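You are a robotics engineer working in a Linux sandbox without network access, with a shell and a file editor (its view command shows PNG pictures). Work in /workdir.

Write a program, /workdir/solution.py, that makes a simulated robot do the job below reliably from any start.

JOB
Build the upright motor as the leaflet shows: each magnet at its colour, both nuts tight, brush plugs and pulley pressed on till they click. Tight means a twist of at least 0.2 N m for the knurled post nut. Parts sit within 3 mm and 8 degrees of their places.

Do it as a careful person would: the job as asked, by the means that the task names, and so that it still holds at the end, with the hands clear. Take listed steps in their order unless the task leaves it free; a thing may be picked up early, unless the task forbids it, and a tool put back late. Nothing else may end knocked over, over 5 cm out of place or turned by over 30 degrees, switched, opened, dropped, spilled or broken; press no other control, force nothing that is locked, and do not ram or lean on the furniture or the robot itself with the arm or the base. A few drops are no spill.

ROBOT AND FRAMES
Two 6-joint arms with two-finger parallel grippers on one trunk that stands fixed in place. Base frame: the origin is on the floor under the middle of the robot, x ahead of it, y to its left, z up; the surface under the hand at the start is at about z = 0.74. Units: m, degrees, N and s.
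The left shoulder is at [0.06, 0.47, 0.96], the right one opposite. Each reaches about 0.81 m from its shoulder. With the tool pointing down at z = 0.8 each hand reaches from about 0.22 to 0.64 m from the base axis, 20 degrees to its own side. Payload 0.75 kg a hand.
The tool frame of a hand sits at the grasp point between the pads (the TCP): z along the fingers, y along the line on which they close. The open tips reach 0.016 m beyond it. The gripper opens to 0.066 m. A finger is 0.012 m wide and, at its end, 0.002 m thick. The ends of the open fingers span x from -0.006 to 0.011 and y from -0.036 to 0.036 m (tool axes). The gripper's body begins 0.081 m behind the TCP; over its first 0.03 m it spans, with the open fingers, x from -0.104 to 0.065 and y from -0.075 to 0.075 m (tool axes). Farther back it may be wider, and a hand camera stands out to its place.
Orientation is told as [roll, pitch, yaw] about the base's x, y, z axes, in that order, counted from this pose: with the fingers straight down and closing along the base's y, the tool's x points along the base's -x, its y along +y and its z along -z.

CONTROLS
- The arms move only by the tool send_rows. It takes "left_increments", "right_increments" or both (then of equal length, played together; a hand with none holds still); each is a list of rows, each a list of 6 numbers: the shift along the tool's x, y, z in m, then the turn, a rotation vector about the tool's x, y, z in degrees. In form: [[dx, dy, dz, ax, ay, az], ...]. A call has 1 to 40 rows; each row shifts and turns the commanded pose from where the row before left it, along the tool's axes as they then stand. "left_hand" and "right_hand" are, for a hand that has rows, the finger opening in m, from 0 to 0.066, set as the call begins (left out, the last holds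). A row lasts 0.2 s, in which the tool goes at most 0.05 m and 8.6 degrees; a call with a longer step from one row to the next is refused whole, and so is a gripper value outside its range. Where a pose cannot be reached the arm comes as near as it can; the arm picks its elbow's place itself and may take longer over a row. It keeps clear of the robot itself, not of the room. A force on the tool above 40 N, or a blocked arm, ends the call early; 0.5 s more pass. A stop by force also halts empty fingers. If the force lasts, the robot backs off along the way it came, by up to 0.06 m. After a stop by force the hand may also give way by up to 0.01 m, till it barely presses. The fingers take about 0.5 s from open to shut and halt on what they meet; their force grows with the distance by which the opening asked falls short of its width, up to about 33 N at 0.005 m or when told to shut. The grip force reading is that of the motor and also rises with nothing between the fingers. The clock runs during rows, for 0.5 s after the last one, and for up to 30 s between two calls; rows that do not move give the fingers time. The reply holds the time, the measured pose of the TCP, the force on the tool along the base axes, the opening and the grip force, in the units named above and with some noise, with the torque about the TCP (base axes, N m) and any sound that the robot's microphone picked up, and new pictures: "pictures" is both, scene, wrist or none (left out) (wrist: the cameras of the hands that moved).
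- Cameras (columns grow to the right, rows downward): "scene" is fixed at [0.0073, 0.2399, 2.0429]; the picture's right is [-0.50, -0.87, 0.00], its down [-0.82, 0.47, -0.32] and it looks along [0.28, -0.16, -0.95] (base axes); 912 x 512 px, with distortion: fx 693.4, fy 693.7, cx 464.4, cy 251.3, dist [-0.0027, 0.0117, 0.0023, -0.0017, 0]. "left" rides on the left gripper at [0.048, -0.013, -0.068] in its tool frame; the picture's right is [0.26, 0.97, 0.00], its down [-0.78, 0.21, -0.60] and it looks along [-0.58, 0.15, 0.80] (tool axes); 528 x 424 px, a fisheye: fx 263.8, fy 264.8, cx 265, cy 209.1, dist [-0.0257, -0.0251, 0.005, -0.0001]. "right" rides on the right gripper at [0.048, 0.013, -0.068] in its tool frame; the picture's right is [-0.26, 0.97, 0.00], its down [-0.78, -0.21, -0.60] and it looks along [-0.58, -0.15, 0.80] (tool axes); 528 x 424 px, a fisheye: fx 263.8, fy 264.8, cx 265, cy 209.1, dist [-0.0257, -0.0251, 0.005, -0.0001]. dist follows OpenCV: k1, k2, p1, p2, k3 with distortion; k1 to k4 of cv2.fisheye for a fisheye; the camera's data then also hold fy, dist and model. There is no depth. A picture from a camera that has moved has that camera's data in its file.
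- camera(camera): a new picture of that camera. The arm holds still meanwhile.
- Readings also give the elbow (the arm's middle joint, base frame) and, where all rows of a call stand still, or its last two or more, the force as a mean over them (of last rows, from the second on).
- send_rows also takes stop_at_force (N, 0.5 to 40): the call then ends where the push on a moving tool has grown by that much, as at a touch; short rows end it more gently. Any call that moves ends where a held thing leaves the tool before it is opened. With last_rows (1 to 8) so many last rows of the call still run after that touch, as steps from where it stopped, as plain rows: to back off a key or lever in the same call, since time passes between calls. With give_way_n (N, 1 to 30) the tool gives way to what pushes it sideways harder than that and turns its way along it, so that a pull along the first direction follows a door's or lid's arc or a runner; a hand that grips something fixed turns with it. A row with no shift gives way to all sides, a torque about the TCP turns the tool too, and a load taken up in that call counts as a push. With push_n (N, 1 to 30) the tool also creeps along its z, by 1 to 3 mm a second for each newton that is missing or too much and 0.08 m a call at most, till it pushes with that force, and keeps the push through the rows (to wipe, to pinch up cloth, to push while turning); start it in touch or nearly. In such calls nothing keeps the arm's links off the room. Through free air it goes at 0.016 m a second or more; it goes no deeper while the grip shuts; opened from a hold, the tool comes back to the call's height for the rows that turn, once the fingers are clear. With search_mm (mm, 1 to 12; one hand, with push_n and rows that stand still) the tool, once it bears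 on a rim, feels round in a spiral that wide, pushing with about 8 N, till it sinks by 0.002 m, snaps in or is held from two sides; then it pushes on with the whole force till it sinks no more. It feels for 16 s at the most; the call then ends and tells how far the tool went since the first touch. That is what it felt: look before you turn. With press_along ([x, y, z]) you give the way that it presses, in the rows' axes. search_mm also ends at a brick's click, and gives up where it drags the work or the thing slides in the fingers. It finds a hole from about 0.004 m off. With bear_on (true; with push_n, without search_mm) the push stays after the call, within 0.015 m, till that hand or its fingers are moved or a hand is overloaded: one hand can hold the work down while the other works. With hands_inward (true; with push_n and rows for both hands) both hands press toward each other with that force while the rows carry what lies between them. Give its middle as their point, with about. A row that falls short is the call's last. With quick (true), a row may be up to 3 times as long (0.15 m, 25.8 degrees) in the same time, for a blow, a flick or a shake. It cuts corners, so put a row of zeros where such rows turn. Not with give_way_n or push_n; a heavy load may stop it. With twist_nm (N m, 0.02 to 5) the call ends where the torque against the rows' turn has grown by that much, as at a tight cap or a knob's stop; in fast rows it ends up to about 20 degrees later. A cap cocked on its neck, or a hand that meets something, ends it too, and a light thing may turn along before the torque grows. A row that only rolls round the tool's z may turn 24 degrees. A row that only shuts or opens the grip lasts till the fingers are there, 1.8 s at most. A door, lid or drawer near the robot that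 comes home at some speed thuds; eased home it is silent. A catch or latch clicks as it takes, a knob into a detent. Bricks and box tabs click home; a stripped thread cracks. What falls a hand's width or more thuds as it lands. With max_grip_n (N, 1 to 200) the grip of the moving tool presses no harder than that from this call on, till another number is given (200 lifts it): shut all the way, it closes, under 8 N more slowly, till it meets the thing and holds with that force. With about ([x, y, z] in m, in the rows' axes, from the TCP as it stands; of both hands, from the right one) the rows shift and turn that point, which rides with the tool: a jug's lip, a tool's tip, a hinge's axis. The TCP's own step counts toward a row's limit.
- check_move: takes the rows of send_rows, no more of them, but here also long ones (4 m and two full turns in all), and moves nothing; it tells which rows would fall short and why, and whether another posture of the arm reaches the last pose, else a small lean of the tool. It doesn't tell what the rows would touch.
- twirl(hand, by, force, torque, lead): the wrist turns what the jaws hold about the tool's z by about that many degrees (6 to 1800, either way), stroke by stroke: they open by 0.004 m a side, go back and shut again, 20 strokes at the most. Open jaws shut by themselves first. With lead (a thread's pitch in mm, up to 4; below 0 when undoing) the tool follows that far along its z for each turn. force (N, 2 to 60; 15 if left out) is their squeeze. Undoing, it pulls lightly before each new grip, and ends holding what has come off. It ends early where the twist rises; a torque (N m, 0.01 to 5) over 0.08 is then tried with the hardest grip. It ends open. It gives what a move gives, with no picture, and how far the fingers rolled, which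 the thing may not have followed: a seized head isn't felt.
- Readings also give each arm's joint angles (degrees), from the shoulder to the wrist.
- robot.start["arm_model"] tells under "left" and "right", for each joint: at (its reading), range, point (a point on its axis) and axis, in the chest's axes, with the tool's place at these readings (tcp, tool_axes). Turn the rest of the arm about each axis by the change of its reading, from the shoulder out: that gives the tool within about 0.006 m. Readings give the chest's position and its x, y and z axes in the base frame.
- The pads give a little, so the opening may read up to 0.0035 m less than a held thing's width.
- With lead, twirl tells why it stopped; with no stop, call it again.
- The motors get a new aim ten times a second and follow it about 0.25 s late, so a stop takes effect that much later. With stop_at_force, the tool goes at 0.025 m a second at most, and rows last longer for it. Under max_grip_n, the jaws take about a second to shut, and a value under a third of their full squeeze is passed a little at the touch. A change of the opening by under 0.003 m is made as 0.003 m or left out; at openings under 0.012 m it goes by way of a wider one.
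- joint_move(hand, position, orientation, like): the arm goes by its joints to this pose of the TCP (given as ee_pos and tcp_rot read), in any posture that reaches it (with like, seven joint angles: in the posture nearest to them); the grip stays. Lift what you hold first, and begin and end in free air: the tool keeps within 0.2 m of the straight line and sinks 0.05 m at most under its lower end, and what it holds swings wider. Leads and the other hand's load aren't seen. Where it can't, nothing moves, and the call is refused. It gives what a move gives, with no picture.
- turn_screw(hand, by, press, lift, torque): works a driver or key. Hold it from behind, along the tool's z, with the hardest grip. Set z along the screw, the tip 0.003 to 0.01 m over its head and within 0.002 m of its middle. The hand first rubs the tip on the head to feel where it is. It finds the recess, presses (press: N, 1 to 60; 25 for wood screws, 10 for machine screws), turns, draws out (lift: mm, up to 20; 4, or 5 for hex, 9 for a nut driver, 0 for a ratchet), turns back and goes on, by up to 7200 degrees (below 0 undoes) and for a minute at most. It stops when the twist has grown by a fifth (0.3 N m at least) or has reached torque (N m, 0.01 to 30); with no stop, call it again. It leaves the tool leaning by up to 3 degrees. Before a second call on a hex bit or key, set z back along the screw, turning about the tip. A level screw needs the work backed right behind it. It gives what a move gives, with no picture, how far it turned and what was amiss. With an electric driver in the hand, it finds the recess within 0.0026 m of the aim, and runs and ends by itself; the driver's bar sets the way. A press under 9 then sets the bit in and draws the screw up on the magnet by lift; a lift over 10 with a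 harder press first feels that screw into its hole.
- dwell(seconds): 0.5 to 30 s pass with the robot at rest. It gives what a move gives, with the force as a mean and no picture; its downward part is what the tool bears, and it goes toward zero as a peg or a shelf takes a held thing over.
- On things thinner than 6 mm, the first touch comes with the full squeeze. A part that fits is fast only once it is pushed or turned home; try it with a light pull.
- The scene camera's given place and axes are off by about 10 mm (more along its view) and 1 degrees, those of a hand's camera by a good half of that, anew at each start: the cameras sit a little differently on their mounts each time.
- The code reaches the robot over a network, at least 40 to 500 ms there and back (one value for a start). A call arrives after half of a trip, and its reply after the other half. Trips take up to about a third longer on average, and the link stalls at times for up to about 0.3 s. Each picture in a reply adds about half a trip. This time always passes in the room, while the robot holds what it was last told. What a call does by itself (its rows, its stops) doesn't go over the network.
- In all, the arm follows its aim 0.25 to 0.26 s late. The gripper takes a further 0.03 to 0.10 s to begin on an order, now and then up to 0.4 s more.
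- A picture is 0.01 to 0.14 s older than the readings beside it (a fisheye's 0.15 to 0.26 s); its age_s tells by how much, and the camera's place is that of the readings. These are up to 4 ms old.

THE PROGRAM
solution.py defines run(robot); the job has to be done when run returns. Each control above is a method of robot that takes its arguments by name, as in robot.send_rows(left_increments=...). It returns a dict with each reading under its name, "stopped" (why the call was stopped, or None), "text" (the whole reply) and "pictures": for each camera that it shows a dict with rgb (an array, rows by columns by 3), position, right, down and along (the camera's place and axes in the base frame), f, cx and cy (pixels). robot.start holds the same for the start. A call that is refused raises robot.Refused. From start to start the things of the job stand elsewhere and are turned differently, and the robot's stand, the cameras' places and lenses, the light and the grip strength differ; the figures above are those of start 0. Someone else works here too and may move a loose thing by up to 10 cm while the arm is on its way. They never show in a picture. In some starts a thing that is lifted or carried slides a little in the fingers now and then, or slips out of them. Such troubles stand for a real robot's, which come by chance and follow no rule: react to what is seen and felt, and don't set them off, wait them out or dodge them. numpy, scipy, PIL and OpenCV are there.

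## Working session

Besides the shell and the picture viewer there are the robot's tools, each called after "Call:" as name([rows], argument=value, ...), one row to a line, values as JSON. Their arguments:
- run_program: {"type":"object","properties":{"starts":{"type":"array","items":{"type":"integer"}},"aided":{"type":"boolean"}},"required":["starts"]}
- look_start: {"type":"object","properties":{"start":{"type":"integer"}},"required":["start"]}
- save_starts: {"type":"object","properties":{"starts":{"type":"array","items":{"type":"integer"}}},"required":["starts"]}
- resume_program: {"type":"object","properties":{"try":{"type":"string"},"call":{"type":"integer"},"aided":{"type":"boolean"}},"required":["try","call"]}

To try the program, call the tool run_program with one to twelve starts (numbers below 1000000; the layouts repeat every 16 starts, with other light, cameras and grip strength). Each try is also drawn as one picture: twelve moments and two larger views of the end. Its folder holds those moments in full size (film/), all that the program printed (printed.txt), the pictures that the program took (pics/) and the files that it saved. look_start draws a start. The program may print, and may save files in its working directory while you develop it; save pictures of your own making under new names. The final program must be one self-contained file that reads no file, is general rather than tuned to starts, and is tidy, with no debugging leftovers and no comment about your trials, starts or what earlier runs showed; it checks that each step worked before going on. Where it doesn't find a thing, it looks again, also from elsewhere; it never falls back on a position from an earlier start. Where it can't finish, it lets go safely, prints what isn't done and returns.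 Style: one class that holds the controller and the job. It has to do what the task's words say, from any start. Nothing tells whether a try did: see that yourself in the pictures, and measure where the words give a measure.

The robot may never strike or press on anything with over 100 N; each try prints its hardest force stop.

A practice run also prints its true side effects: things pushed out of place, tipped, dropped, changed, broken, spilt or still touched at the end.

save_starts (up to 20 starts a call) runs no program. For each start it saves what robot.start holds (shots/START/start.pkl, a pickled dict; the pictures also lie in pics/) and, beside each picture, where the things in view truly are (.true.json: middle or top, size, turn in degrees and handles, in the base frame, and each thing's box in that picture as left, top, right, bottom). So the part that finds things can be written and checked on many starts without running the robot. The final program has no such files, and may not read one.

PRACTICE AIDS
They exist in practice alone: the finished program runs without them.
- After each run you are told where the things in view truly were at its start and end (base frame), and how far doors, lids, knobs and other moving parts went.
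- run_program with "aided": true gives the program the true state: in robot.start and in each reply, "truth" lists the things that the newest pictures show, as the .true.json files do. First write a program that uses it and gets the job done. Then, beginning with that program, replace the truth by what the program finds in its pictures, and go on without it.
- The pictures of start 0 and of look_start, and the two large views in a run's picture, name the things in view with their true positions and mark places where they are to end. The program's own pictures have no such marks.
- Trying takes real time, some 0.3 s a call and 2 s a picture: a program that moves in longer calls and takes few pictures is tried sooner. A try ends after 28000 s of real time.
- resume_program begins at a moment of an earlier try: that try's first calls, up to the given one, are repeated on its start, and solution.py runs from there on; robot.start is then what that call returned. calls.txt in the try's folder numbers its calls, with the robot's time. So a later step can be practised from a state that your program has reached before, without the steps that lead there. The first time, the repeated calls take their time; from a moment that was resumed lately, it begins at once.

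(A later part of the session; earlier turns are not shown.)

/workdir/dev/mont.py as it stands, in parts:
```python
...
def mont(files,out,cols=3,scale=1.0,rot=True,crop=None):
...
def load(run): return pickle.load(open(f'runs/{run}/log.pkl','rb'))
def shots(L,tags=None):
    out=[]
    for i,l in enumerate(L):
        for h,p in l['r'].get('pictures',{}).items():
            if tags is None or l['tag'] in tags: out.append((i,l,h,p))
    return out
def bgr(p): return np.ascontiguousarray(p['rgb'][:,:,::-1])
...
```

```bash
cd /workdir && cat dev/kin.py dev/bot.py dev/vis.py dev/models.py
```

```text
import numpy as np, cv2
from scipy.spatial.transform import Rotation as Rot
R0=np.diag([-1.,1,-1])
def rpy2R(r): return Rot.from_euler('xyz',r,degrees=True).as_matrix()@R0
def R2rpy(R): return Rot.from_matrix(R@R0).as_euler('xyz',degrees=True)
def rv2R(v): return Rot.from_rotvec(v).as_matrix()
def R2rv(R): return Rot.from_matrix(R).as_rotvec()
def Rx(a): c,s=np.cos(a),np.sin(a); return np.array([[1,0,0],[0,c,-s],[0,s,c]])
def Ry(a): c,s=np.cos(a),np.sin(a); return np.array([[c,0,s],[0,1,0],[-s,0,c]])
def Rz(a): c,s=np.cos(a),np.sin(a); return np.array([[c,-s,0],[s,c,0],[0,0,1]])
def T(R=None,p=None):
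    M=np.eye(4)
    if R is not None: M[:3,:3]=R
    if p is not None: M[:3,3]=p
    return M
def inv(M): return T(M[:3,:3].T,-M[:3,:3].T@M[:3,3])
SH={'left':np.array([.06,.47,.96]),'right':np.array([.06,-.47,.96])}
L1=np.hypot(.3,.06);A1=np.arctan2(.06,.3);L2=.3;L3=.1997
# q: yaw (about +z), shoulder, elbow, forearm roll, wrist pitch, wrist roll (about tool z)
RT=np.array([[0,0,1.],[0,1,0],[-1,0,0]])
def fk(h,q):
    R=Rz(q[0])@Ry(q[1]); p=SH[h]+R@np.array([.06,0,.3])
    R=R@Ry(q[2]-np.pi/2); p=p+R[:,0]*L2
    R=R@Rx(q[3])@Ry(q[4])@Rx(q[5]); p=p+R[:,0]*L3
    return T(R@RT,p)
def ik(h,M,flip=False):
    w=M[:3,3]-M[:3,2]*L3-SH[h]
    q0=np.arctan2(w[1],w[0]); r=np.hypot(w[0],w[1]); d=np.linalg.norm(w)
    c=(d*d-L1*L1-L2*L2)/(2*L1*L2)
    if abs(c)>1: return None
    b=np.arccos(c); el=np.arctan2(w[2],r)+np.arctan2(L2*np.sin(b),L1+L2*np.cos(b))
    q1=np.pi/2-el-A1; q2=b+A1
    W=(Rz(q0)@Ry(q1+q2-np.pi/2)).T@M[:3,:3]@RT.T
    q4=np.arccos(np.clip(W[0,0],-1,1)); q3=np.arctan2(W[1,0],-W[2,0]); q5=np.arctan2(W[0,1],W[0,2])
    return np.array([q0,q1,q2,q3,q4,q5])
def pose(r,h): return T(rpy2R(r[h+'_tcp_rot']),r[h+'_ee_pos'])
def campose(pic): 
    R=np.array([pic['right'],pic['down'],pic['along']]).T
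    u,_,v=np.linalg.svd(R); return T(u@v,pic['position'])
def project(pic,P):
    P=np.asarray(P,float); x,y,z=P[...,0],P[...,1],P[...,2]; k=pic['dist']
    if pic['model']=='fisheye':
        r=np.hypot(x,y)+1e-12; t=np.arctan2(r,z); t2=t*t
        s=t*(1+t2*(k[0]+t2*(k[1]+t2*(k[2]+t2*k[3]))))/r; u,v=x*s,y*s
    else:
        a,b=x/z,y/z; r2=a*a+b*b; s=1+r2*(k[0]+r2*(k[1]+r2*k[4]))
        u=a*s+2*k[2]*a*b+k[3]*(r2+2*a*a); v=b*s+k[2]*(r2+2*b*b)+2*k[3]*a*b
    return np.stack([pic['f']*u+pic['cx'],pic['fy']*v+pic['cy']],-1)
def rays(pic,uv):
    uv=np.asarray(uv,float); u=(uv[...,0]-pic['cx'])/pic['f']; v=(uv[...,1]-pic['cy'])/pic['fy']; k=pic['dist']
    if pic['model']=='fisheye':
        d=np.hypot(u,v)+1e-12; t=d.copy()
        for _ in range(12):
            t2=t*t; t=np.minimum(d/(1+t2*(k[0]+t2*(k[1]+t2*(k[2]+t2*k[3])))),1.6)
        return np.stack([u/d*np.sin(t),v/d*np.sin(t),np.cos(t)],-1)
    a,b=u.copy(),v.copy()
    for _ in range(6):
        r2=a*a+b*b; s=1+r2*(k[0]+r2*(k[1]+r2*k[4]))
        a,b=(u-2*k[2]*a*b-k[3]*(r2+2*a*a))/s,(v-k[2]*(r2+2*b*b)-2*k[3]*a*b)/s
    D=np.stack([a,b,np.ones_like(a)],-1); return D/np.linalg.norm(D,axis=-1,keepdims=True)
def xf(M,P): return np.asarray(P)@M[:3,:3].T+M[:3,3]
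def jac(h,q):
    M=fk(h,q); J=np.zeros((6,6))
    for j in range(6):
        d=q.copy(); d[j]+=1e-5; N=fk(h,d); J[:3,j]=(N[:3,3]-M[:3,3])/1e-5; J[3:,j]=R2rv(N[:3,:3]@M[:3,:3].T)/1e-5
    return J
import numpy as np,pickle
from kin import *
class Bot:
    def __init__(s,robot):
        s.robot=robot; s.r=robot.start; s.log=[dict(tag='start',r=robot.start)]
        s.cmd={h:pose(s.r,h) for h in SH}
    def call(s,name,tag='',**kw):
        s.r=getattr(s.robot,name)(**kw); s.log.append(dict(tag=tag,name=name,kw=kw,r=s.r,cmd={h:s.cmd[h].copy() for h in SH})); return s.r
    def rows(s,A,B,v=.03,w=6,n=None):
        rv=R2rv(A[:3,:3].T@B[:3,:3]); d=B[:3,3]-A[:3,3]
        n=n or int(max(np.linalg.norm(d)/v,np.degrees(np.linalg.norm(rv))/w))+1
        return [[float(x) for x in np.r_[(A[:3,:3]@rv2R(rv*i/n)).T@d/n,np.degrees(rv)/n]] for i in range(n)]
    def go(s,h,M,pic='none',tag='',rest=2,v=.03,**kw):
        rows=s.rows(s.cmd[h],M,v=v)+[[0]*6]*rest; s.cmd[h]=M.copy()
        while len(rows)>40: s.call('send_rows',**{h+'_increments':rows[:30]}); rows=rows[30:]
        r=s.call('send_rows',tag,**{h+'_increments':rows},pictures=pic,**kw)
        if r['stopped']: print(tag,r['stopped'])
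        return r
    def save(s): pickle.dump(s.log,open('log.pkl','wb'))
def P(p,rpy): return T(rpy2R(rpy),p)
"""Model-based edge fitting. All lengths in mm."""
import numpy as np, cv2
from kin import *

def rod(r,z0,z1,at=(0,0),bore=0,arc=None,step=1.5,edges='tbl',w=1.):
    return dict(r=r,z=(z0,z1),at=np.array(at,float),bore=bore,arc=arc,step=step,edges=edges,w=w)
def slab(hx,hy,corner,z0,z1,at=(0,0),holes=(),step=3,edges='tbl',w=1.):
    return dict(r=np.hypot(hx,hy),half=np.array([hx,hy],float),corner=corner,z=(z0,z1),at=np.array(at,float),holes=holes,step=step,edges=edges,w=w)
def arc_pts(at,r,z,step,a0=0,a1=360,n=None):
    n=n or max(int(np.radians(a1-a0)*round(r)/step),3 if a1-a0<360 else 14)
    a=np.radians(a0+(a1-a0)*(np.arange(n)+.5)/n); c,s=np.cos(a),np.sin(a)
    return np.c_[at[0]+r*c,at[1]+r*s,np.full(n,float(z)),-s,c,0*a]
def line_pts(a,b,step,n=None):
    a,b=np.array(a,float),np.array(b,float); l=np.linalg.norm(b-a); n=n or max(int(round(l)/step),1)
    return np.c_[a+np.outer((np.arange(n)+.5)/n,b-a),np.tile((b-a)/(l+1e-9),(n,1))]
def rim(s,z,holes=True):
    at,st=s['at'],s['step']; out=[]
    if 'half' in s:
        c=s['corner']; hx,hy=s['half']
        for k,(sx,sy) in enumerate([(1,1),(-1,1),(-1,-1),(1,-1)]):
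            if c>1: out.append(arc_pts(at+[sx*(hx-c),sy*(hy-c)],c,z,st,90*k,90*k+90))
        for g in (1,-1):
            out.append(line_pts([at[0]+g*hx,at[1]-g*(hy-c),z],[at[0]+g*hx,at[1]+g*(hy-c),z],st))
            out.append(line_pts([at[0]+g*(hx-c),at[1]+g*hy,z],[at[0]-g*(hx-c),at[1]+g*hy,z],st))
        if holes: out+=[arc_pts((x,y),r,z,1.2) for x,y,r in s['holes']]
        return out
    a0,a1=s['arc'] or (0,360)
    out.append(arc_pts(at,s['r'],z,st,a0,a1))
    if s['bore'] and (holes or s['arc'] or s['bore']>10): out.append(arc_pts(at,s['bore'],z,st,a0,a1))
    for a in s['arc'] or ():
        d=np.array([np.cos(np.radians(a)),np.sin(np.radians(a))])
        out.append(line_pts([*(at+d*s['bore']),z],[*(at+d*s['r']),z],st))
    return out
def outline(body,eye):
    """edge samples: point, tangent, weight"""
    res=[]
    for s in body:
        if 'planes' in s:
            res.append(s['lines']); continue
        out=[]; z0,z1=s['z']
        if 't' in s['edges']: out+=rim(s,z1)
        if 'b' in s['edges']: out+=rim(s,z0,False)
        if 'l' in s['edges']:
            up=lambda p: line_pts([*p,z0],[*p,z1],s['step'])
            if 'half' in s:
                cs=[(s['at']+(s['half']-s['corner'])*g,s['corner'],np.degrees(np.arctan2(g[1],g[0])),45) for g in np.array([(1,1),(-1,1),(-1,-1),(1,-1)])]
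            else:
                a0,a1=s['arc'] or (0,360); cs=[(s['at'],s['r'],(a0+a1)/2,(a1-a0)/2)]
                for a in s['arc'] or ():
                    out+=[up(s['at']+r*np.array([np.cos(np.radians(a)),np.sin(np.radians(a))])) for r in (s['bore'],s['r'])]
            for c,r,mid,span in cs:
                d=eye[:2]-c; D=np.hypot(*d)
                if D>r*1.05:
                    for g in (1,-1):
                        a=np.arctan2(d[1],d[0])+g*np.arccos(r/D)
                        if abs((np.degrees(a)-mid+180)%360-180)<=span: out.append(up(c+r*np.array([np.cos(a),np.sin(a)])))
        if out: e=np.vstack(out); res.append(np.c_[e,np.full(len(e),s['w'])])
    return np.vstack(res)
def hidden(body,P,eye,pad=-.15):
    """which points have a solid of the body between them and the eye"""
    hid=np.zeros(len(P),bool); D=eye-P; dz=np.where(np.abs(D[:,2])<1e-6,1e-6,D[:,2]); a=(D[:,:2]**2).sum(1)+1e-9
    for s in body:
        if 'planes' in s:
            N=s['planes']; dist=P@N[:,:3].T+N[:,3]-pad; rate=D@N[:,:3].T; t=-dist/np.where(np.abs(rate)<1e-9,1e-9,rate)
            hid|=np.where(rate<0,t,0).max(1).clip(0)<np.where(rate>=0,t,1).min(1).clip(None,1); continue
        z0,z1=s['z'][0]-pad,s['z'][1]+pad
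        if s['z'][1]-s['z'][0]<.35: continue
        O=P[:,:2]-s['at']; b=(O*D[:,:2]).sum(1); disc=b*b-a*((O*O).sum(1)-(s['r']+pad)**2); rt=np.sqrt(np.maximum(disc,0))
        ta,tb=(z0-P[:,2])/dz,(z1-P[:,2])/dz
        t0=np.maximum(np.maximum((-b-rt)/a,np.minimum(ta,tb)),0); t1=np.minimum(np.minimum((-b+rt)/a,np.maximum(ta,tb)),1)
        i=np.flatnonzero((disc>0)&(t1>t0)&~hid)
        if not len(i): continue
        Q=O[i,None]+(t0[i,None]+(t1-t0)[i,None]*np.linspace(.01,.99,14))[...,None]*D[i,None,:2]
        if 'half' in s:
            ins=np.linalg.norm(np.maximum(np.abs(Q)-s['half']+s['corner'],0),axis=-1)<s['corner']+pad
            for x,y,r in s['holes']: ins&=np.hypot(Q[...,0]+s['at'][0]-x,Q[...,1]+s['at'][1]-y)>r-pad
        else:
            ins=np.hypot(Q[...,0],Q[...,1])>(s['bore']-pad if s['bore'] else -1)
            if s['arc']:
                a0,a1=s['arc']; ins&=np.abs((np.degrees(np.arctan2(Q[...,1],Q[...,0]))-(a0+a1)/2+180)%360-180)<(a1-a0)/2+np.degrees(pad/s['r'])
        hid[i]=ins.any(1)
    return hid
def prep(pic):
    if 'img' not in pic: pic['img']=cv2.GaussianBlur(pic['rgb'].astype(np.float32),(0,0),.6)
    return pic['img']
def sample(img,uv):
    sh=uv.shape[:-1]; m=uv.reshape(len(uv),-1,2).astype(np.float32)
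    return cv2.remap(img,m[...,0],m[...,1],cv2.INTER_LINEAR,borderMode=cv2.BORDER_REPLICATE).reshape(*sh,-1)
def in_frame(pic,uv,margin=4):
    h,w=pic['rgb'].shape[:2]
    ok=(uv[...,0]>margin)&(uv[...,1]>margin)&(uv[...,0]<w-1-margin)&(uv[...,1]<h-1-margin)
    if pic['model']=='fisheye': ok&=np.hypot(uv[...,0]-pic['cx'],uv[...,1]-pic['cy'])<262-margin
    return ok
def proj_edges(pic,M,E):
    Pc=xf(M,E[:,:3]); uv=project(pic,Pc); t=project(pic,Pc+.05*E[:,3:6]@M[:3,:3].T)-uv
    ln=np.linalg.norm(t,axis=1,keepdims=True)+1e-9; t/=ln
    return Pc,uv,np.c_[t[:,1],-t[:,0]],ln[:,0]/.05
def find_edges(pic,uv,n,reach,floor=3.):
    """offset along the normal of the best edge near each sample, and its strength"""
    s=np.arange(-reach-1.5,reach+1.51,.5); t=np.c_[-n[:,1],n[:,0]]
    pr=sum(sample(prep(pic),uv[:,None]+s[None,:,None]*n[:,None]+k*t[:,None]) for k in (-1,0,1))/3
    g=np.linalg.norm(pr[:,4:]-pr[:,:-4],axis=-1)/2; s=s[2:-2]
    c=g[:,1:-1]; peak=(c>=g[:,:-2])&(c>g[:,2:])&(c>floor)
    sc=np.where(peak,np.minimum(c,30)**.7*np.exp(-.5*(s[1:-1]/(.7*reach))**2),0)
    k=sc.argmax(1)+1; i=np.arange(len(k)); a,b,c=g[i,k-1],g[i,k],g[i,k+1]
    return s[k]+np.clip(.25*(a-c)/np.minimum(a-2*b+c,-1e-6),-.25,.25),np.where(sc.max(1)>0,b,0)
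def draw(pic,uv,im=None,col=(0,255,0),s=2):
    if im is None: im=cv2.resize((255*(pic['rgb'][:,:,::-1]/255.)**.8).astype(np.uint8),None,fx=s,fy=s,interpolation=cv2.INTER_CUBIC)
    for u in uv: 
        if abs(u).max()<3000: cv2.circle(im,(int((u[0]+.5)*s*4-2),int((u[1]+.5)*s*4-2)),3,col,-1,cv2.LINE_8,2)
    return im

def edge_maps(pic,blur):
    """edge strength for 8 directions, blurred by so many px"""
    key=('maps',blur)
    if key not in pic:
        if 'dirs' not in pic:
            im=prep(pic); gx=cv2.Sobel(im,cv2.CV_32F,1,0,scale=1/8); gy=cv2.Sobel(im,cv2.CV_32F,0,1,scale=1/8)
            xx,yy,xy=(gx*gx).sum(2),(gy*gy).sum(2),(gx*gy).sum(2); tot=xx+yy
            st=np.sqrt(tot); st=np.clip((st-1.5)/(st+6),0,1); c2,s2=(xx-yy)/(tot+1e-6),2*xy/(tot+1e-6)
            pic['dirs']=[st*(np.maximum(c2*np.float32(np.cos(k*np.pi/4))+s2*np.float32(np.sin(k*np.pi/4)),0)**2-.2) for k in range(8)]
        pic[key]=np.stack([cv2.GaussianBlur(m,(0,0),blur) for m in pic['dirs']])
    return pic[key]
def visible(pic,M,body,others=()):
    eye=inv(M)[:3,3]; E=outline(body,eye); E=E[~hidden(body,E[:,:3],eye)]
    Pc=xf(M,E[:,:3]); uv=project(pic,Pc); ok=in_frame(pic,uv)
    for b,N in others:
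        Ni=inv(N); ok[ok]=~hidden(b,xf(Ni,Pc[ok]),Ni[:3,3],.1)
    if 'mask' in pic: ok[ok]=~pic['mask'][uv[ok,1].astype(int),uv[ok,0].astype(int)]
    return E[ok]
def search(pic,M,body,shifts,blur,others=(),most=160):
    """best of the shifts (camera frame) of a body; returns score and pose"""
    E=visible(pic,M,body,others)
    if len(E)<6: return -1,M
    E=E[::-(-len(E)//most)]; Pc,uv,n,sc=proj_edges(pic,M,E); k=np.round(np.arctan2(n[:,1],n[:,0])*8/np.pi).astype(int)%8
    maps=edge_maps(pic,blur); U=project(pic,Pc[None]+shifts[:,None]); ok=in_frame(pic,U); U=np.where(ok[...,None],U+.5,0).astype(int)
    if 'mask' in pic: ok&=~pic['mask'][U[...,1],U[...,0]]
    w=E[:,6]*np.minimum(sc,1.5); s=(maps[k[None],U[...,1],U[...,0]]*ok)@w/w.sum(); i=s.argmax()
    return s[i],T(p=shifts[i])@M
def grid3(axes,spans,steps):
    g=np.meshgrid(*[np.arange(-(r//s),r//s+1)*s for r,s in zip(spans,steps)],indexing='ij')
    return np.stack([a.ravel() for a in g],1)@np.asarray(axes)
def refine(pic,M,body,F,sigma,others=(),reaches=(4,3,2,2)):
    """Gauss-Newton fit of a body's edges; sigma: prior (mm, degrees) about the frame F (camera frame)"""
    pr=1/np.r_[sigma[:3],np.radians(sigma[3:])]**2; x=np.zeros(6); M0=M; Fi=inv(F); info=dict(support=0.,n=0,cov=np.diag(1/pr),rms=9.)
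    for reach in reaches:
        E=visible(pic,M,body,others)
        if len(E)<6: break
        Pc,uv,n,sc=proj_edges(pic,M,E); d,st=find_edges(pic,uv,n,reach)
        G=np.stack([((project(pic,Pc+.05*a)-uv)*n).sum(1)/.05 for a in F[:3,:3].T],1)
        J=np.c_[G,np.cross(xf(Fi,Pc)-x[:3],G)]; base=E[:,6]*np.minimum(1,sc/1.5); w0=base*np.minimum(st,16)/16; dx=np.zeros(6)
        for c in (reach,reach/2,reach/3,reach/4):
            w=w0/(1+((d-J@dx)/c)**2); H=J.T@(J*w[:,None])+np.diag(pr); dx=np.linalg.solve(H,J.T@(w*d)-pr*x)
        x+=dx; M=F@T(rv2R(x[3:]),x[:3])@Fi@M0; r=d-J@dx
        info=dict(support=base@((st>4)&(np.abs(r)<1))/base.sum(),n=base.sum(),cov=np.linalg.inv(H),rms=np.sqrt(w@r**2/(w.sum()+1e-9)),x=x)
    return M,info

from scipy.spatial import ConvexHull
def fingers(width):
    body=[]
    for g in (1,-1):
        put=lambda V: np.array(V,float)*[1,g,1]+[0,g*width/2,0]
        A,B,C,D,E=put([(-3.08,-.06,16),(6.58,-.06,16),(6.58,2.22,16),(-25.1,6.09,-44),(14.57,19.55,-24)])
        e=np.vstack([line_pts(A+(B-A)*.12,B+(A-B)*.12,1,8),line_pts(A+(D-A)*.02,D,1,40),line_pts(C+(E-C)*.03,E,1,30)])
        V=put([(-3.08,-.06,16),(6.58,-.06,16),(6.58,2.22,16),(-3.08,2.22,16),(-32.4,8.1,-64),(-32.4,36.9,-64),(22.6,8.1,-64),(22.6,36.9,-64)])
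        W=put([(x,y,z) for x,z in ((16,-36),(24,-41),(30,-46),(32,-56),(30,-70),(0,-80),(-36,-80),(-30,-58)) for y in (7,27-.5*(z+36))])
        body+=[dict(planes=np.unique(ConvexHull(V).equations.round(6),axis=0),lines=np.c_[e,np.ones(len(e))]),dict(planes=np.unique(ConvexHull(W).equations.round(6),axis=0),lines=np.zeros((0,7)))]
    return body
def calibrate(views,M):
    """camera<-tool from pictures of the fingers: views = [(picture, opening)]"""
    M0=M; M=search(views[0][0],M,fingers(views[0][1]),grid3(np.eye(3),(18,18,18),(1.2,1.2,1.2)),2.,most=70)[1]
    pr=np.r_[[1/100]*3,[1/np.radians(1.5)**2]*3]
    for reach in (6,4,3,2,2):
        J,D,W=[],[],[]
        for p,w in views:
            E=visible(p,M,fingers(w)); Pc,uv,n,sc=proj_edges(p,M,E); d,st=find_edges(p,uv,n,reach)
            G=np.stack([((project(p,Pc+.05*a)-uv)*n).sum(1)/.05 for a in np.eye(3)],1); J.append(np.c_[G,np.cross(Pc,G)]);D.append(d);W.append(np.minimum(st,20)/20)
        J,D,W=np.vstack(J),np.concatenate(D),np.concatenate(W); X=M@inv(M0); cur=np.r_[X[:3,3],R2rv(X[:3,:3])]; x=np.zeros(6)
        for c in (reach,reach/2,reach/4):
            w=W/(1+((D-J@x)/c)**2); x=np.linalg.solve(J.T@(J*w[:,None])+np.diag(pr),J.T@(w*D)-pr*cur)
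        M=T(rv2R(x[3:]),x[:3])@M
    return M,np.mean(np.abs(D-J@x)<.5)
def mm(M): M=M.copy(); M[:3,3]*=1e3; return M
from vis import *
def foot(g):
    z=g['zt']; b=[slab(g['hx'],g['hy'],g['cr'],g['z0'],g['z1'],w=.4,edges='tbl')]
    b+=[slab(g['lh'],g['lh'],g['lc'],z,z+.1,at=(g['lx'],s*g['ly']),edges='t',step=2) for s in (1,-1)]
    b+=[slab(g['yh'],g['yw'],0,z,z+.1,at=(g['yx'],0),edges='t',step=2)]
    for s in (1,-1): b+=[rod(g['pr'],z,g['pz'],at=(0,s*46),step=2),rod(g['sr'],g['pz'],g['sz'],at=(0,s*46),edges='tl')]
    b+=[rod(g['dr'],z,g['dz'],edges='t'),rod(g['ro'],g['dz'],g['rz'],bore=g['ri'],edges='t',w=.5),rod(g['br'],g['dz'],g['bz'],bore=g['bb'],edges='tl')]
    b+=[rod(g['kr'],g['dz'],g['rz'],bore=g['ro'],arc=(a-g['ka'],a+g['ka']),edges='t',w=.5) for a in (0,180)]
    return b
GF=dict(zt=14,hx=44.5,hy=64.5,z0=4,z1=13.5,cr=7,lh=11,lc=5,lx=-25,ly=45.5,yh=4.6,yw=26,yx=-36.9,pr=4.9,pz=74.5,sr=2.9,sz=91,dr=25.4,dz=15.1,ro=18.5,ri=16.2,rz=22.8,br=7.8,bz=23.7,bb=3.4,kr=24.6,ka=38)
```

```bash
cd /workdir && cat solution.py dev/mont.py dev/plot.py dev/geofit.py; cat /tmp/f2.py; cat shots/0/pics/*scene*.true.json | head -c 3500; ls shots/0 shots/0/pics
```

```text
import sys; sys.path.insert(0,'/workdir/dev')
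from bot import *
def run(robot):
    b=Bot(robot)
    b.go('right',P([.3,-.3,1.0],[0,0,0]))
    h='left'
    b.go(h,P([.47,.12,.88],[0,0,-30]))
    q=ik(h,b.cmd[h])
    def path(qs,tag):
        rows=[]
        for v in qs: N=fk(h,v); rows+=b.rows(b.cmd[h],N,n=1); b.cmd[h]=N
        b.call('send_rows',tag,left_increments=rows+[[0]*6])
    e=np.radians(np.eye(6))
    for j in (3,4,0):
        for step,n in ((.1,15),(-.1,15)):
            for i in range(n):
                q=q+step*e[j]; path([q],f'plain{j}')
        for step,n in ((.1,15),(-.1,15)):
            for i in range(n):
                q=q+step*e[j]; path([q+3*e[5],q],f'wig{j}')
    b.save()
import cv2,numpy as np,sys
def mont(files,out,cols=3,scale=1.0,rot=True,crop=None):
    ims=[]
    for f in files:
        im=cv2.imread(f) if isinstance(f,str) else f
        if crop: im=im[crop[1]:crop[3],crop[0]:crop[2]]
        if rot: im=cv2.rotate(im,cv2.ROTATE_180)
        im=cv2.resize(im,None,fx=scale,fy=scale,interpolation=cv2.INTER_CUBIC if scale>=1 else cv2.INTER_AREA)
        if isinstance(f,str): cv2.putText(im,f.split('/')[-1][:-4],(5,15),0,0.5,(0,0,255),1)
        ims.append(im)
    h=max(i.shape[0] for i in ims);w=max(i.shape[1] for i in ims)
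    rows=(len(ims)+cols-1)//cols
    M=np.zeros((rows*h,cols*w,3),np.uint8)
    for k,im in enumerate(ims): M[k//cols*h:k//cols*h+im.shape[0],k%cols*w:k%cols*w+im.shape[1]]=im
    cv2.imwrite(out,M)
import pickle
def load(run): return pickle.load(open(f'runs/{run}/log.pkl','rb'))
def shots(L,tags=None):
    out=[]
    for i,l in enumerate(L):
        for h,p in l['r'].get('pictures',{}).items():
            if tags is None or l['tag'] in tags: out.append((i,l,h,p))
    return out
def bgr(p): return np.ascontiguousarray(p['rgb'][:,:,::-1])
import sys; sys.path.insert(0,'/workdir/dev')
from kin import *
def crop(p,c,half=50,out=400,gamma=1.0):
    im=bgr(p); s=out/(2*half)
    M=np.array([[-s,0,out/2+s*c[0]],[0,-s,out/2+s*c[1]]])
    o=cv2.warpAffine(im,M,(out,out),flags=cv2.INTER_CUBIC)
    return (255*(o/255.)**gamma).astype(np.uint8)
import cv2,numpy as np
COL=[(255,0,0),(0,0,255),(0,160,0),(200,0,200),(0,160,200),(90,90,90)]
def plot(series,w=500,h=200,title='',dots=False):
    im=np.full((h,w,3),255,np.uint8)
    S=[(np.arange(len(s)),np.asarray(s)) if np.ndim(s)==1 else (np.asarray(s[0]),np.asarray(s[1])) for s in series]
    x0=min(s[0].min() for s in S);x1=max(s[0].max() for s in S);y0=min(s[1].min() for s in S);y1=max(s[1].max() for s in S)
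    X=lambda x:45+(x-x0)/(x1-x0+1e-12)*(w-55);Y=lambda y:h-18-(y-y0)/(y1-y0+1e-12)*(h-35)
    for y in np.linspace(y0,y1,5): cv2.line(im,(45,int(Y(y))),(w,int(Y(y))),(225,225,225)); cv2.putText(im,f'{y:.3g}',(0,int(Y(y))+4),0,.35,(0,0,0))
    for x in np.linspace(x0,x1,5): cv2.putText(im,f'{x:.3g}',(int(X(x))-15,h-3),0,.35,(0,0,0))
    for (x,y),c in zip(S,COL*3):
        pts=np.stack([X(x),Y(y)],1).astype(np.int32)
        if dots:
            for p in pts: cv2.circle(im,tuple(map(int,p)),2,c,-1)
        else: cv2.polylines(im,[pts],False,c,1,cv2.LINE_AA)
    cv2.putText(im,title,(60,12),0,.45,(0,0,0)); return im
def grid(ims,cols):
    while len(ims)%cols: ims=ims+[np.zeros_like(ims[0])]
    return np.vstack([np.hstack(ims[i:i+cols]) for i in range(0,len(ims),cols)])
from mont import *; from vis import *
from scipy.optimize import least_squares
def finger_mask(pic):
    g=cv2.GaussianBlur(pic['rgb'].max(2),(0,0),1.); m=(g<75).astype(np.uint8)
    m=cv2.morphologyEx(m,cv2.MORPH_OPEN,np.ones((3,3)))
    n,lab=cv2.connectedComponents(m); keep=np.isin(lab,[lab[-1,0],lab[-1,-1],lab[0,0]])&(m>0)
    return cv2.dilate(keep.astype(np.uint8),np.ones((9,9)))>0
def geofit(model,g,free,views,reaches=(5,3,2,2),sig=2.,verbose=True):
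    """views: list of [pic, M cam<-body]; refines dims g[free] and the poses"""
    masks=[finger_mask(p) for p,_ in views]; g0=dict(g)
    for reach in reaches:
        obs=[]
        for (p,M),mk in zip(views,masks):
            eye=inv(M)[:3,3]; b=model(g); E=outline(b,eye); Pc,uv,n,sc=proj_edges(p,M,E)
            ok=in_frame(p,uv)&~hidden(b,E[:,:3],eye); ok[ok]&=~mk[uv[ok,1].astype(int),uv[ok,0].astype(int)]
            i=np.flatnonzero(ok); d,st=find_edges(p,uv[i],n[i],reach); k=st>0; i,d,st=i[k],d[k],st[k]
            J=np.zeros((len(i),len(free)))
            for a,key in enumerate(free):
                for e in (.002,-.002):
                    E2=outline(model({**g,key:g[key]+e}),eye)
                    if len(E2)==len(E): J[:,a]=((project(p,xf(M,E2[i,:3]))-uv[i])*n[i]).sum(1)/e; break
            Jp=np.stack([((project(p,xf(M@T(rv2R(e[3:]),e[:3]),E[i,:3]))-uv[i])*n[i]).sum(1)/1e-4 for e in np.eye(6)*1e-4],1)
            obs.append((J,Jp,d,np.minimum(st,20)/20*E[i,6]*np.minimum(1,sc[i]/1.5)))
        nf=len(free); A=np.zeros((sum(len(o[2]) for o in obs),nf+6*len(views))); r=0
        for k,o in enumerate(obs): m=len(o[2]); A[r:r+m,:nf]=o[0]; A[r:r+m,nf+6*k:nf+6*k+6]=o[1]; r+=m
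        d=np.concatenate([o[2] for o in obs]); w0=np.concatenate([o[3] for o in obs]); x=np.zeros(A.shape[1])
        pr=np.r_[np.full(nf,1/sig**2),np.tile([.01]*3+[30]*3,len(views))]; b0=np.r_[[g0[k]-g[k] for k in free],np.zeros(6*len(views))]
        for c in (reach,reach/2,reach/3,reach/4):
            w=w0/(1+((d-A@x)/c)**2); H=A.T@(A*w[:,None])+np.diag(pr); x=np.linalg.solve(H,A.T@(w*d)+pr*b0)
        for a,key in enumerate(free): g[key]+=x[a]
        for k,v in enumerate(views): e=x[nf+6*k:nf+6*k+6]; v[1]=v[1]@T(rv2R(e[3:]),e[:3])
    if verbose: print('med res',np.median(np.abs(d-A@x)).round(3),{k:round(float(v),2) for k,v in g.items()})
def overlay(model,g,p,M,half=None,out=600):
    eye=inv(M)[:3,3]; b=model(g); E=outline(b,eye); uv=project(p,xf(M,E[:,:3])); uv=uv[~hidden(b,E[:,:3],eye)&in_frame(p,uv)]
    c=(uv.min(0)+uv.max(0))/2; half=half or (uv.max(0)-uv.min(0)).max()/2+8; im=crop(p,c,half,out,.75)
    for u in uv: cv2.circle(im,tuple(int(v) for v in (out/2-(u-c)*out/2/half)*4),4,(0,255,0),-1,cv2.LINE_8,2)
    return im
from geofit import *
L=load('005_start0')
def view(i,pos,yaw,model,g,lying=False):
    p=list(L[i]['r']['pictures'].values())[-1]; p['mask']=finger_mask(p); C=campose(p); C[:3,3]*=1e3
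    B=T(Rz(np.radians(yaw)),np.array(pos)*1e3); best=(-1,)
    for dy in (-6,-3,0,3,6):
      for dp in (-4,0,4):
       for dr in (-4,0,4):
        M=inv(C)@B@T(rv2R(np.radians([dr,dp,dy]))); 
        if lying: M=M@T(Ry(np.pi/2))
        best=max(best,search(p,M,model(g),grid3(inv(C)[:3,:3].T,(20,20,9),(1.5,1.5,3)),2.,most=60),key=lambda a:a[0])
    M=best[1]; M=search(p,M,model(g),grid3(np.eye(3),(2,2,6),(.4,.4,1)),1.)[1]
    M,info=refine(p,M,model(g),M,np.array([3,3,3,4,4,4])); print(i,round(best[0],2),round(info['support'],2),(xf(C@M,[0,0,0])-B[:3,3]).round(1)); return [p,M]
out=[]
def do(model,g,free,vs,**kw):
    V=[view(i,pos,yaw,model,g,**kw) for i,pos,yaw in vs]; geofit(model,g,free.split(),V,reaches=(4,3,2,2),sig=1); out.extend(overlay(model,g,*v,out=380) for v in V)
def bridge(g): return [slab(g['w'],58,g['c'],0,g['h'],holes=[(0,0,g['r0'])]+[(0,s*g['y1'],g['r1']) for s in (1,-1)]+[(0,s*g['y2'],g['r2']) for s in (1,-1)],step=2)]
do(bridge,dict(w=14,c=6,h=8,r0=3.4,y1=14.5,r1=3,y2=46,r2=3.4),'w c r0 y1 r1 y2 r2',[(33,(.582,.254,.74),4),(34,(.582,.254,.74),4)])
def ring(g): return [rod(29,0,g['h'],bore=g['ri'],step=2)]
do(ring,dict(h=32,ri=26),'h ri',[(i,(.431,.235,.74),0) for i in (19,22)])
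def mag(g): return [rod(g['ro'],0,39,at=(-19.5,0),bore=g['ri'],arc=(-g['a'],g['a']))]
do(mag,dict(ro=25.3,ri=19.3,a=47),'ro ri a',[(i,(.29,.217,.74),-110) for i in (25,26,27,30)])
def plug(g): return [rod(g['pr'],-15.5,g['z1'],step=1),rod(6.5,g['z1'],g['z2'],step=1)]
do(plug,dict(pr=2.7,z1=1.5,z2=14.5),'pr z1 z2',[(37,(.552,.074,.7465),16+180),(42,(.405,-.055,.7465),123+180)],lying=True)
def disc(g): return [rod(g['r'],0,g['h'],bore=g['b'],step=1)]
do(disc,dict(r=7.5,h=8,b=3.4),'h b',[(45,(.383,-.1,.74),0)])
do(disc,dict(r=12.3,h=13,b=3),'h b',[(i,(.289,-.122,.74),0) for i in (54,57)])
def pul(g): return [rod(14,0,g['a'],step=1.2),rod(g['r'],g['a'],g['c'],edges=''),rod(14,g['c'],12,bore=g['b'],step=1.2)]
do(pul,dict(a=2.5,c=9,r=11,b=2.6),'a c b',[(i,(.454,-.106,.74),0) for i in (48,51)])
def arm(g): return [rod(3,0,g['z0'],edges=''),rod(g['r'],g['z0'],g['z1'],edges='bl'),rod(g['r2'],g['z2'],g['z3']),rod(g['r3'],g['z3'],g['z4'],edges='tl'),rod(g['r4'],g['z4'],98,edges='tl')]
do(arm,dict(z0=9,r=17.7,z1=42,r2=17,z2=47,z3=53,r3=3,z4=84,r4=2.4),'z0 r2 z2 z3 r3 z4 r4',[(i,(.4,-.154,.74),0) for i in (60,63,64)])
def block(g): return [slab(25,62,1,0,22,holes=[(0,g['y0'],g['r0']),(0,g['y1'],g['r1']),(0,g['y2'],g['r1'])])]
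do(block,dict(y0=33,r0=5.5,y1=-12,r1=3.5,y2=-45),'y0 r0 y1 r1 y2',[(67,(.535,-.04,.74),0),(74,(.535,-.04,.74),0)])
mont(out,'v/a.png',5,1,False)
{"time_s": 0.0, "things": [{"name": "steel yoke ring", "centre": [0.431, 0.235, 0.756], "size": [0.058, 0.058, 0.032], "yaw": 164.0, "tilt": 0, "foot_top_z": [0.74, 0.772], "box": [330, 278, 359, 306]}, {"name": "red magnet", "centre": [0.285, 0.132, 0.759], "size": [0.012, 0.037, 0.039], "yaw": 174.0, "tilt": 0, "foot_top_z": [0.74, 0.779], "box": [416, 320, 435, 334]}, {"name": "blue magnet", "centre": [0.29, 0.217, 0.759], "size": [0.012, 0.037, 0.039], "yaw": -110.0, "tilt": 0, "foot_top_z": [0.74, 0.779], "box": [380, 338, 389, 361]}, {"name": "copper armature", "centre": [0.4, -0.154, 0.789], "size": [0.036, 0.036, 0.098], "yaw": 65.0, "tilt": 0, "foot_top_z": [0.74, 0.838], "box": [514, 199, 534, 220]}, {"name": "white thrust collar", "centre": [0.383, -0.1, 0.744], "size": [0.015, 0.015, 0.008], "yaw": -161.0, "tilt": 0, "foot_top_z": [0.74, 0.748], "box": [501, 228, 509, 237]}, {"name": "brown bearing bridge", "centre": [0.582, 0.254, 0.744], "size": [0.116, 0.028, 0.008], "yaw": -86.0, "tilt": 0, "foot_top_z": [0.74, 0.748], "box": [273, 220, 308, 252]}, {"name": "knurled post nut", "centre": [0.24, -0.024, 0.746], "size": [0.025, 0.025, 0.013], "yaw": -50.0, "tilt": 0, "foot_top_z": [0.74, 0.753], "box": [502, 304, 515, 318]}, {"name": "knurled post nut", "centre": [0.289, -0.122, 0.746], "size": [0.025, 0.025, 0.013], "yaw": 43.0, "tilt": 0, "foot_top_z": [0.74, 0.753], "box": [532, 260, 545, 273]}, {"name": "black brush plug", "centre": [0.552, 0.074, 0.746], "size": [0.013, 0.013, 0.031], "yaw": 16.0, "tilt": 90, "foot_top_z": [0.74, 0.753], "box": [383, 199, 395, 210]}, {"name": "black brush plug", "centre": [0.405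, -0.055, 0.746], "size": [0.013, 0.013, 0.031], "yaw": 123.0, "tilt": 90, "foot_top_z": [0.74, 0.753], "box": [476, 226, 486, 241]}, {"name": "yellow drive pulley", "centre": [0.454, -0.106, 0.746], "size": [0.028, 0.028, 0.012], "yaw": -49.0, "tilt": 0, "foot_top_z": [0.74, 0.752], "box": [482, 196, 496, 210]}, {"name": "motor foot", "centre": [0.4, 0.06, 0.786], "size": [0.13, 0.09, 0.092], "yaw": -90.0, "tilt": 0, "foot_top_z": [0.74, 0.832], "box": [391, 229, 469, 296]}, {"name": "blue mailer right inner wall", "centre": [0.377, 0.386, 0.741], "handles": [[0.377, 0.363, 0.741]], "moves": "turns", "axis": [-1.0, 0.0, 0.0], "pivot": [0.377, 0.417, 0.741], "now": 0.0, "shut_open": [90.0, 0.0], "box": [256, 325, 312, 377]}, {"name": "drilled parts block", "centre": [0.535, -0.04, 0.751], "size": [0.124, 0.05, 0.022], "yaw": -90.0, "tilt": 0, "foot_top_z": [0.74, 0.762], "box": [409, 159, 473, 209]}, {"name": "blue mailer right wall top", "centre": [0.377, 0.42, 0.741], "moves": "turns", "axis": [-1.0, 0.0, 0.0], "pivot": [0.377, 0.424, 0.741], "now": 0.0, "shut_open": [90.0, 0.0], "box": [253, 335, 269, 366]}, {"name": "blue mailer right outer wall", "centre": [0.377, 0.455, 0.741], "moves": "turns", "axis": [-1.0, 0.0, 0.0], "pivot": [0.377, 0.487, 0.741], "now": 0.0, "shut_open": [90.0, 0.0], "box": [221, 335, 267, 392]}]}shots/0:
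pics
start.pkl

shots/0/pics:
000_left.json
000_left.png
000_left.true.json
000_right.json
000_right.png
000_right.true.json
000_scene.json
000_scene.png
000_scene.true.json
```

View /workdir/start0/pics/000_scene.png

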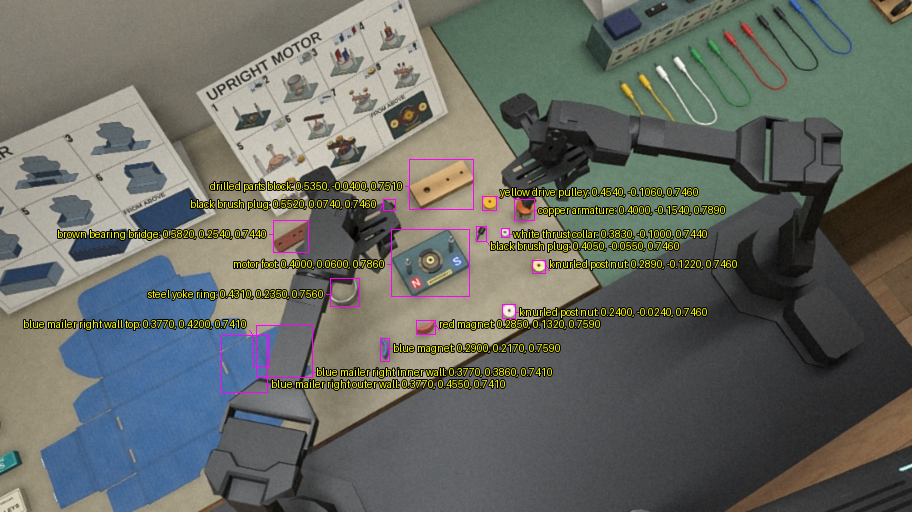

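```bash
cd /workdir && cat > /tmp/a.py <<'E'
from mont import *
L=load('005_start0')
S=shots(L)
print([(i,l['tag'],h) for i,l,h,p in S])
E
./py /tmp/a.py; python3 - <<'E'
import json,glob
for s in range(16):
    d={}
    for f in glob.glob(f'/workdir/shots/{s}/pics/*.true.json'):
        for t in json.load(open(f))['things']:
            if 'centre' in t: d[(t['name'],tuple(t['centre']))]=t
    foot=[k for k in d if k[0]=='motor foot']
    ab={'steel yoke ring':'ring','red magnet':'R','blue magnet':'B','copper armature':'arm','white thrust collar':'col','brown bearing bridge':'br','knurled post nut':'nut','black brush plug':'plug','yellow drive pulley':'pul','motor foot':'FOOT','drilled parts block':'blk'}
    print(s,' '.join(f"{ab[k[0]]}({k[1][0]*1000:.0f},{k[1][1]*1000:.0f}" + (f",{t['yaw']:.0f}" if ab[k[0]] in('R','B','br','plug') else '')+')' for k,t in sorted(d.items()) if k[0] in ab))
E
```

```text
[(0, 'start', 'scene'), (0, 'start', 'right'), (0, 'start', 'left'), (2, 'foot', 'left'), (3, 'foot', 'left'), (4, 'foot', 'left'), (5, 'foot', 'left'), (6, 'foot', 'left'), (7, 'foot', 'left'), (8, 'foot', 'left'), (11, 'foot', 'left'), (12, 'foot', 'left'), (15, 'foot', 'left'), (16, 'foot', 'left'), (19, 'ring', 'left'), (22, 'ring', 'left'), (25, 'blue', 'left'), (26, 'blue', 'left'), (27, 'blue', 'left'), (30, 'blue', 'left'), (33, 'bridge', 'left'), (34, 'bridge', 'left'), (37, 'plug', 'left'), (42, 'plug', 'right'), (45, 'collar', 'right'), (48, 'pulley', 'right'), (51, 'pulley', 'right'), (54, 'nut', 'right'), (57, 'nut', 'right'), (60, 'arm', 'right'), (63, 'arm', 'right'), (64, 'arm', 'right'), (67, 'block', 'right'), (70, 'leaf', 'right'), (71, 'leaf', 'right'), (74, 'x', 'right'), (75, 'other', 'scene'), (75, 'other', 'left'), (76, 'other', 'scene'), (76, 'other',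 'right'), (77, 'grip', 'right'), (78, 'grip', 'right'), (79, 'grip', 'right'), (80, 'grip', 'right'), (81, 'grip', 'right'), (82, 'grip', 'right')]
0 plug(405,-55,123) plug(552,74,16) B(290,217,-110) br(582,254,-86) arm(400,-154) blk(535,-40) nut(240,-24) nut(289,-122) FOOT(400,60) R(285,132,174) ring(431,235) col(383,-100) pul(454,-106)
1 plug(459,-92,155) plug(605,-185,-48) B(359,124,-163) br(342,6,-86) arm(626,103) nut(345,-98) nut(385,-148) FOOT(500,10) R(427,123,-6) ring(580,232) col(402,-92) pul(556,-91)
2 plug(551,-62,14) plug(555,101,16) B(364,117,-16) br(466,306,-100) arm(424,-112) blk(585,10) nut(305,-3) nut(435,-25) FOOT(450,110) R(357,300,123) ring(550,206) col(360,66) pul(489,-112)
3 plug(470,-67,-77) plug(512,-50,151) B(432,161,-71) br(568,235,-121) arm(427,267) blk(552,-28) nut(337,-56) nut(388,-74) FOOT(450,60) R(369,251,-68) ring(330,95) col(320,11) pul(339,-154)
4 plug(512,-35,-60) plug(529,71,76) B(353,193,-15) br(448,233,-172) arm(557,292) blk(585,10) nut(303,67) nut(381,-17) FOOT(450,110) R(299,183,-119) ring(342,388) col(563,118) pul(391,-82)
5 plug(466,-117,-9) plug(515,-149,-168) B(310,249,80) br(489,278,-129) arm(520,176) blk(585,-40) nut(310,-62) nut(493,-61) FOOT(450,60) R(400,181,157) ring(315,86) col(394,-99) pul(404,-147)
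6 plug(413,-95,73) plug(453,-175,152) B(421,132,69) br(523,164,-3) arm(360,-117) blk(535,-90) nut(245,4) nut(284,-75) FOOT(400,10) R(296,258,122) ring(375,202) col(515,66) pul(380,-207)
7 plug(444,-195,-99) plug(568,-84,-121) B(307,86,60) br(493,92,-93) arm(567,-310) blk(535,-190) nut(286,-245) nut(368,-209) FOOT(400,-90) R(340,40,112) ring(290,-111) col(585,-41) pul(384,-293)
8 plug(451,-183,53) plug(460,52,172) B(290,120,-140) br(534,100,-73) arm(326,-274) blk(535,-140) nut(255,-136) nut(273,-207) FOOT(400,-40) R(318,187,162) ring(409,143) col(319,-211) pul(384,-230)
9 plug(468,-315,-63) plug(478,-191,-141) B(295,-19,26) br(572,7,-50) arm(357,-229) blk(585,-190) nut(311,-116) nut(385,-298) FOOT(450,-90) R(321,116,63) ring(413,35) col(295,-169) pul(429,-247)
10 plug(476,-107,-117) plug(572,-176,-122) B(262,144,158) br(440,197,168) arm(420,-129) blk(535,-90) nut(306,-105) nut(359,-154) FOOT(400,10) R(361,140,66) ring(546,88) col(319,19) pul(484,-188)
11 plug(438,-150,13) plug(488,-74,-166) B(307,132,86) br(417,231,-164) arm(345,-36) blk(585,-40) nut(310,-127) nut(364,120) FOOT(450,60) R(378,295,-155) ring(603,85) col(321,205) pul(365,-41)
12 plug(540,-253,-159) plug(661,-253,-118) B(312,-136,-79) br(577,56,-115) arm(478,114) blk(585,-140) nut(347,-236) nut(489,-192) FOOT(450,-40) R(392,115,-14) ring(541,241) col(290,-212) pul(464,-241)
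13 plug(492,2,-137) plug(662,-88,-25) B(383,246,140) br(636,235,-106) arm(442,219) nut(408,79) nut(426,-46) FOOT(500,110) R(411,301,-25) ring(481,305) col(434,6) pul(506,-63)
14 plug(479,-171,69) plug(542,-154,87) B(382,36,-123) br(553,91,136) arm(526,-23) blk(543,-140) nut(250,-129) nut(310,-308) FOOT(400,-90) R(418,125,68) ring(307,88) col(335,-189) pul(398,-284)
15 plug(521,-36,-21) plug(571,81,94) B(303,107,-97) br(535,179,-89) arm(498,-129) nut(300,-19) nut(321,-110) FOOT(450,60) R(441,276,73) ring(464,195) col(388,289) pul(448,-63)
```

```bash
cd /workdir && cat > /tmp/a.py <<'E'
from mont import *
L=load('005_start0')
S={i:p for i,l,h,p in shots(L)}
mont([bgr(S[i]) for i in (3,11,70,26,60,42)],'v/a.png',3,1.2)
E
./py /tmp/a.py
```

```text
(no output)
```

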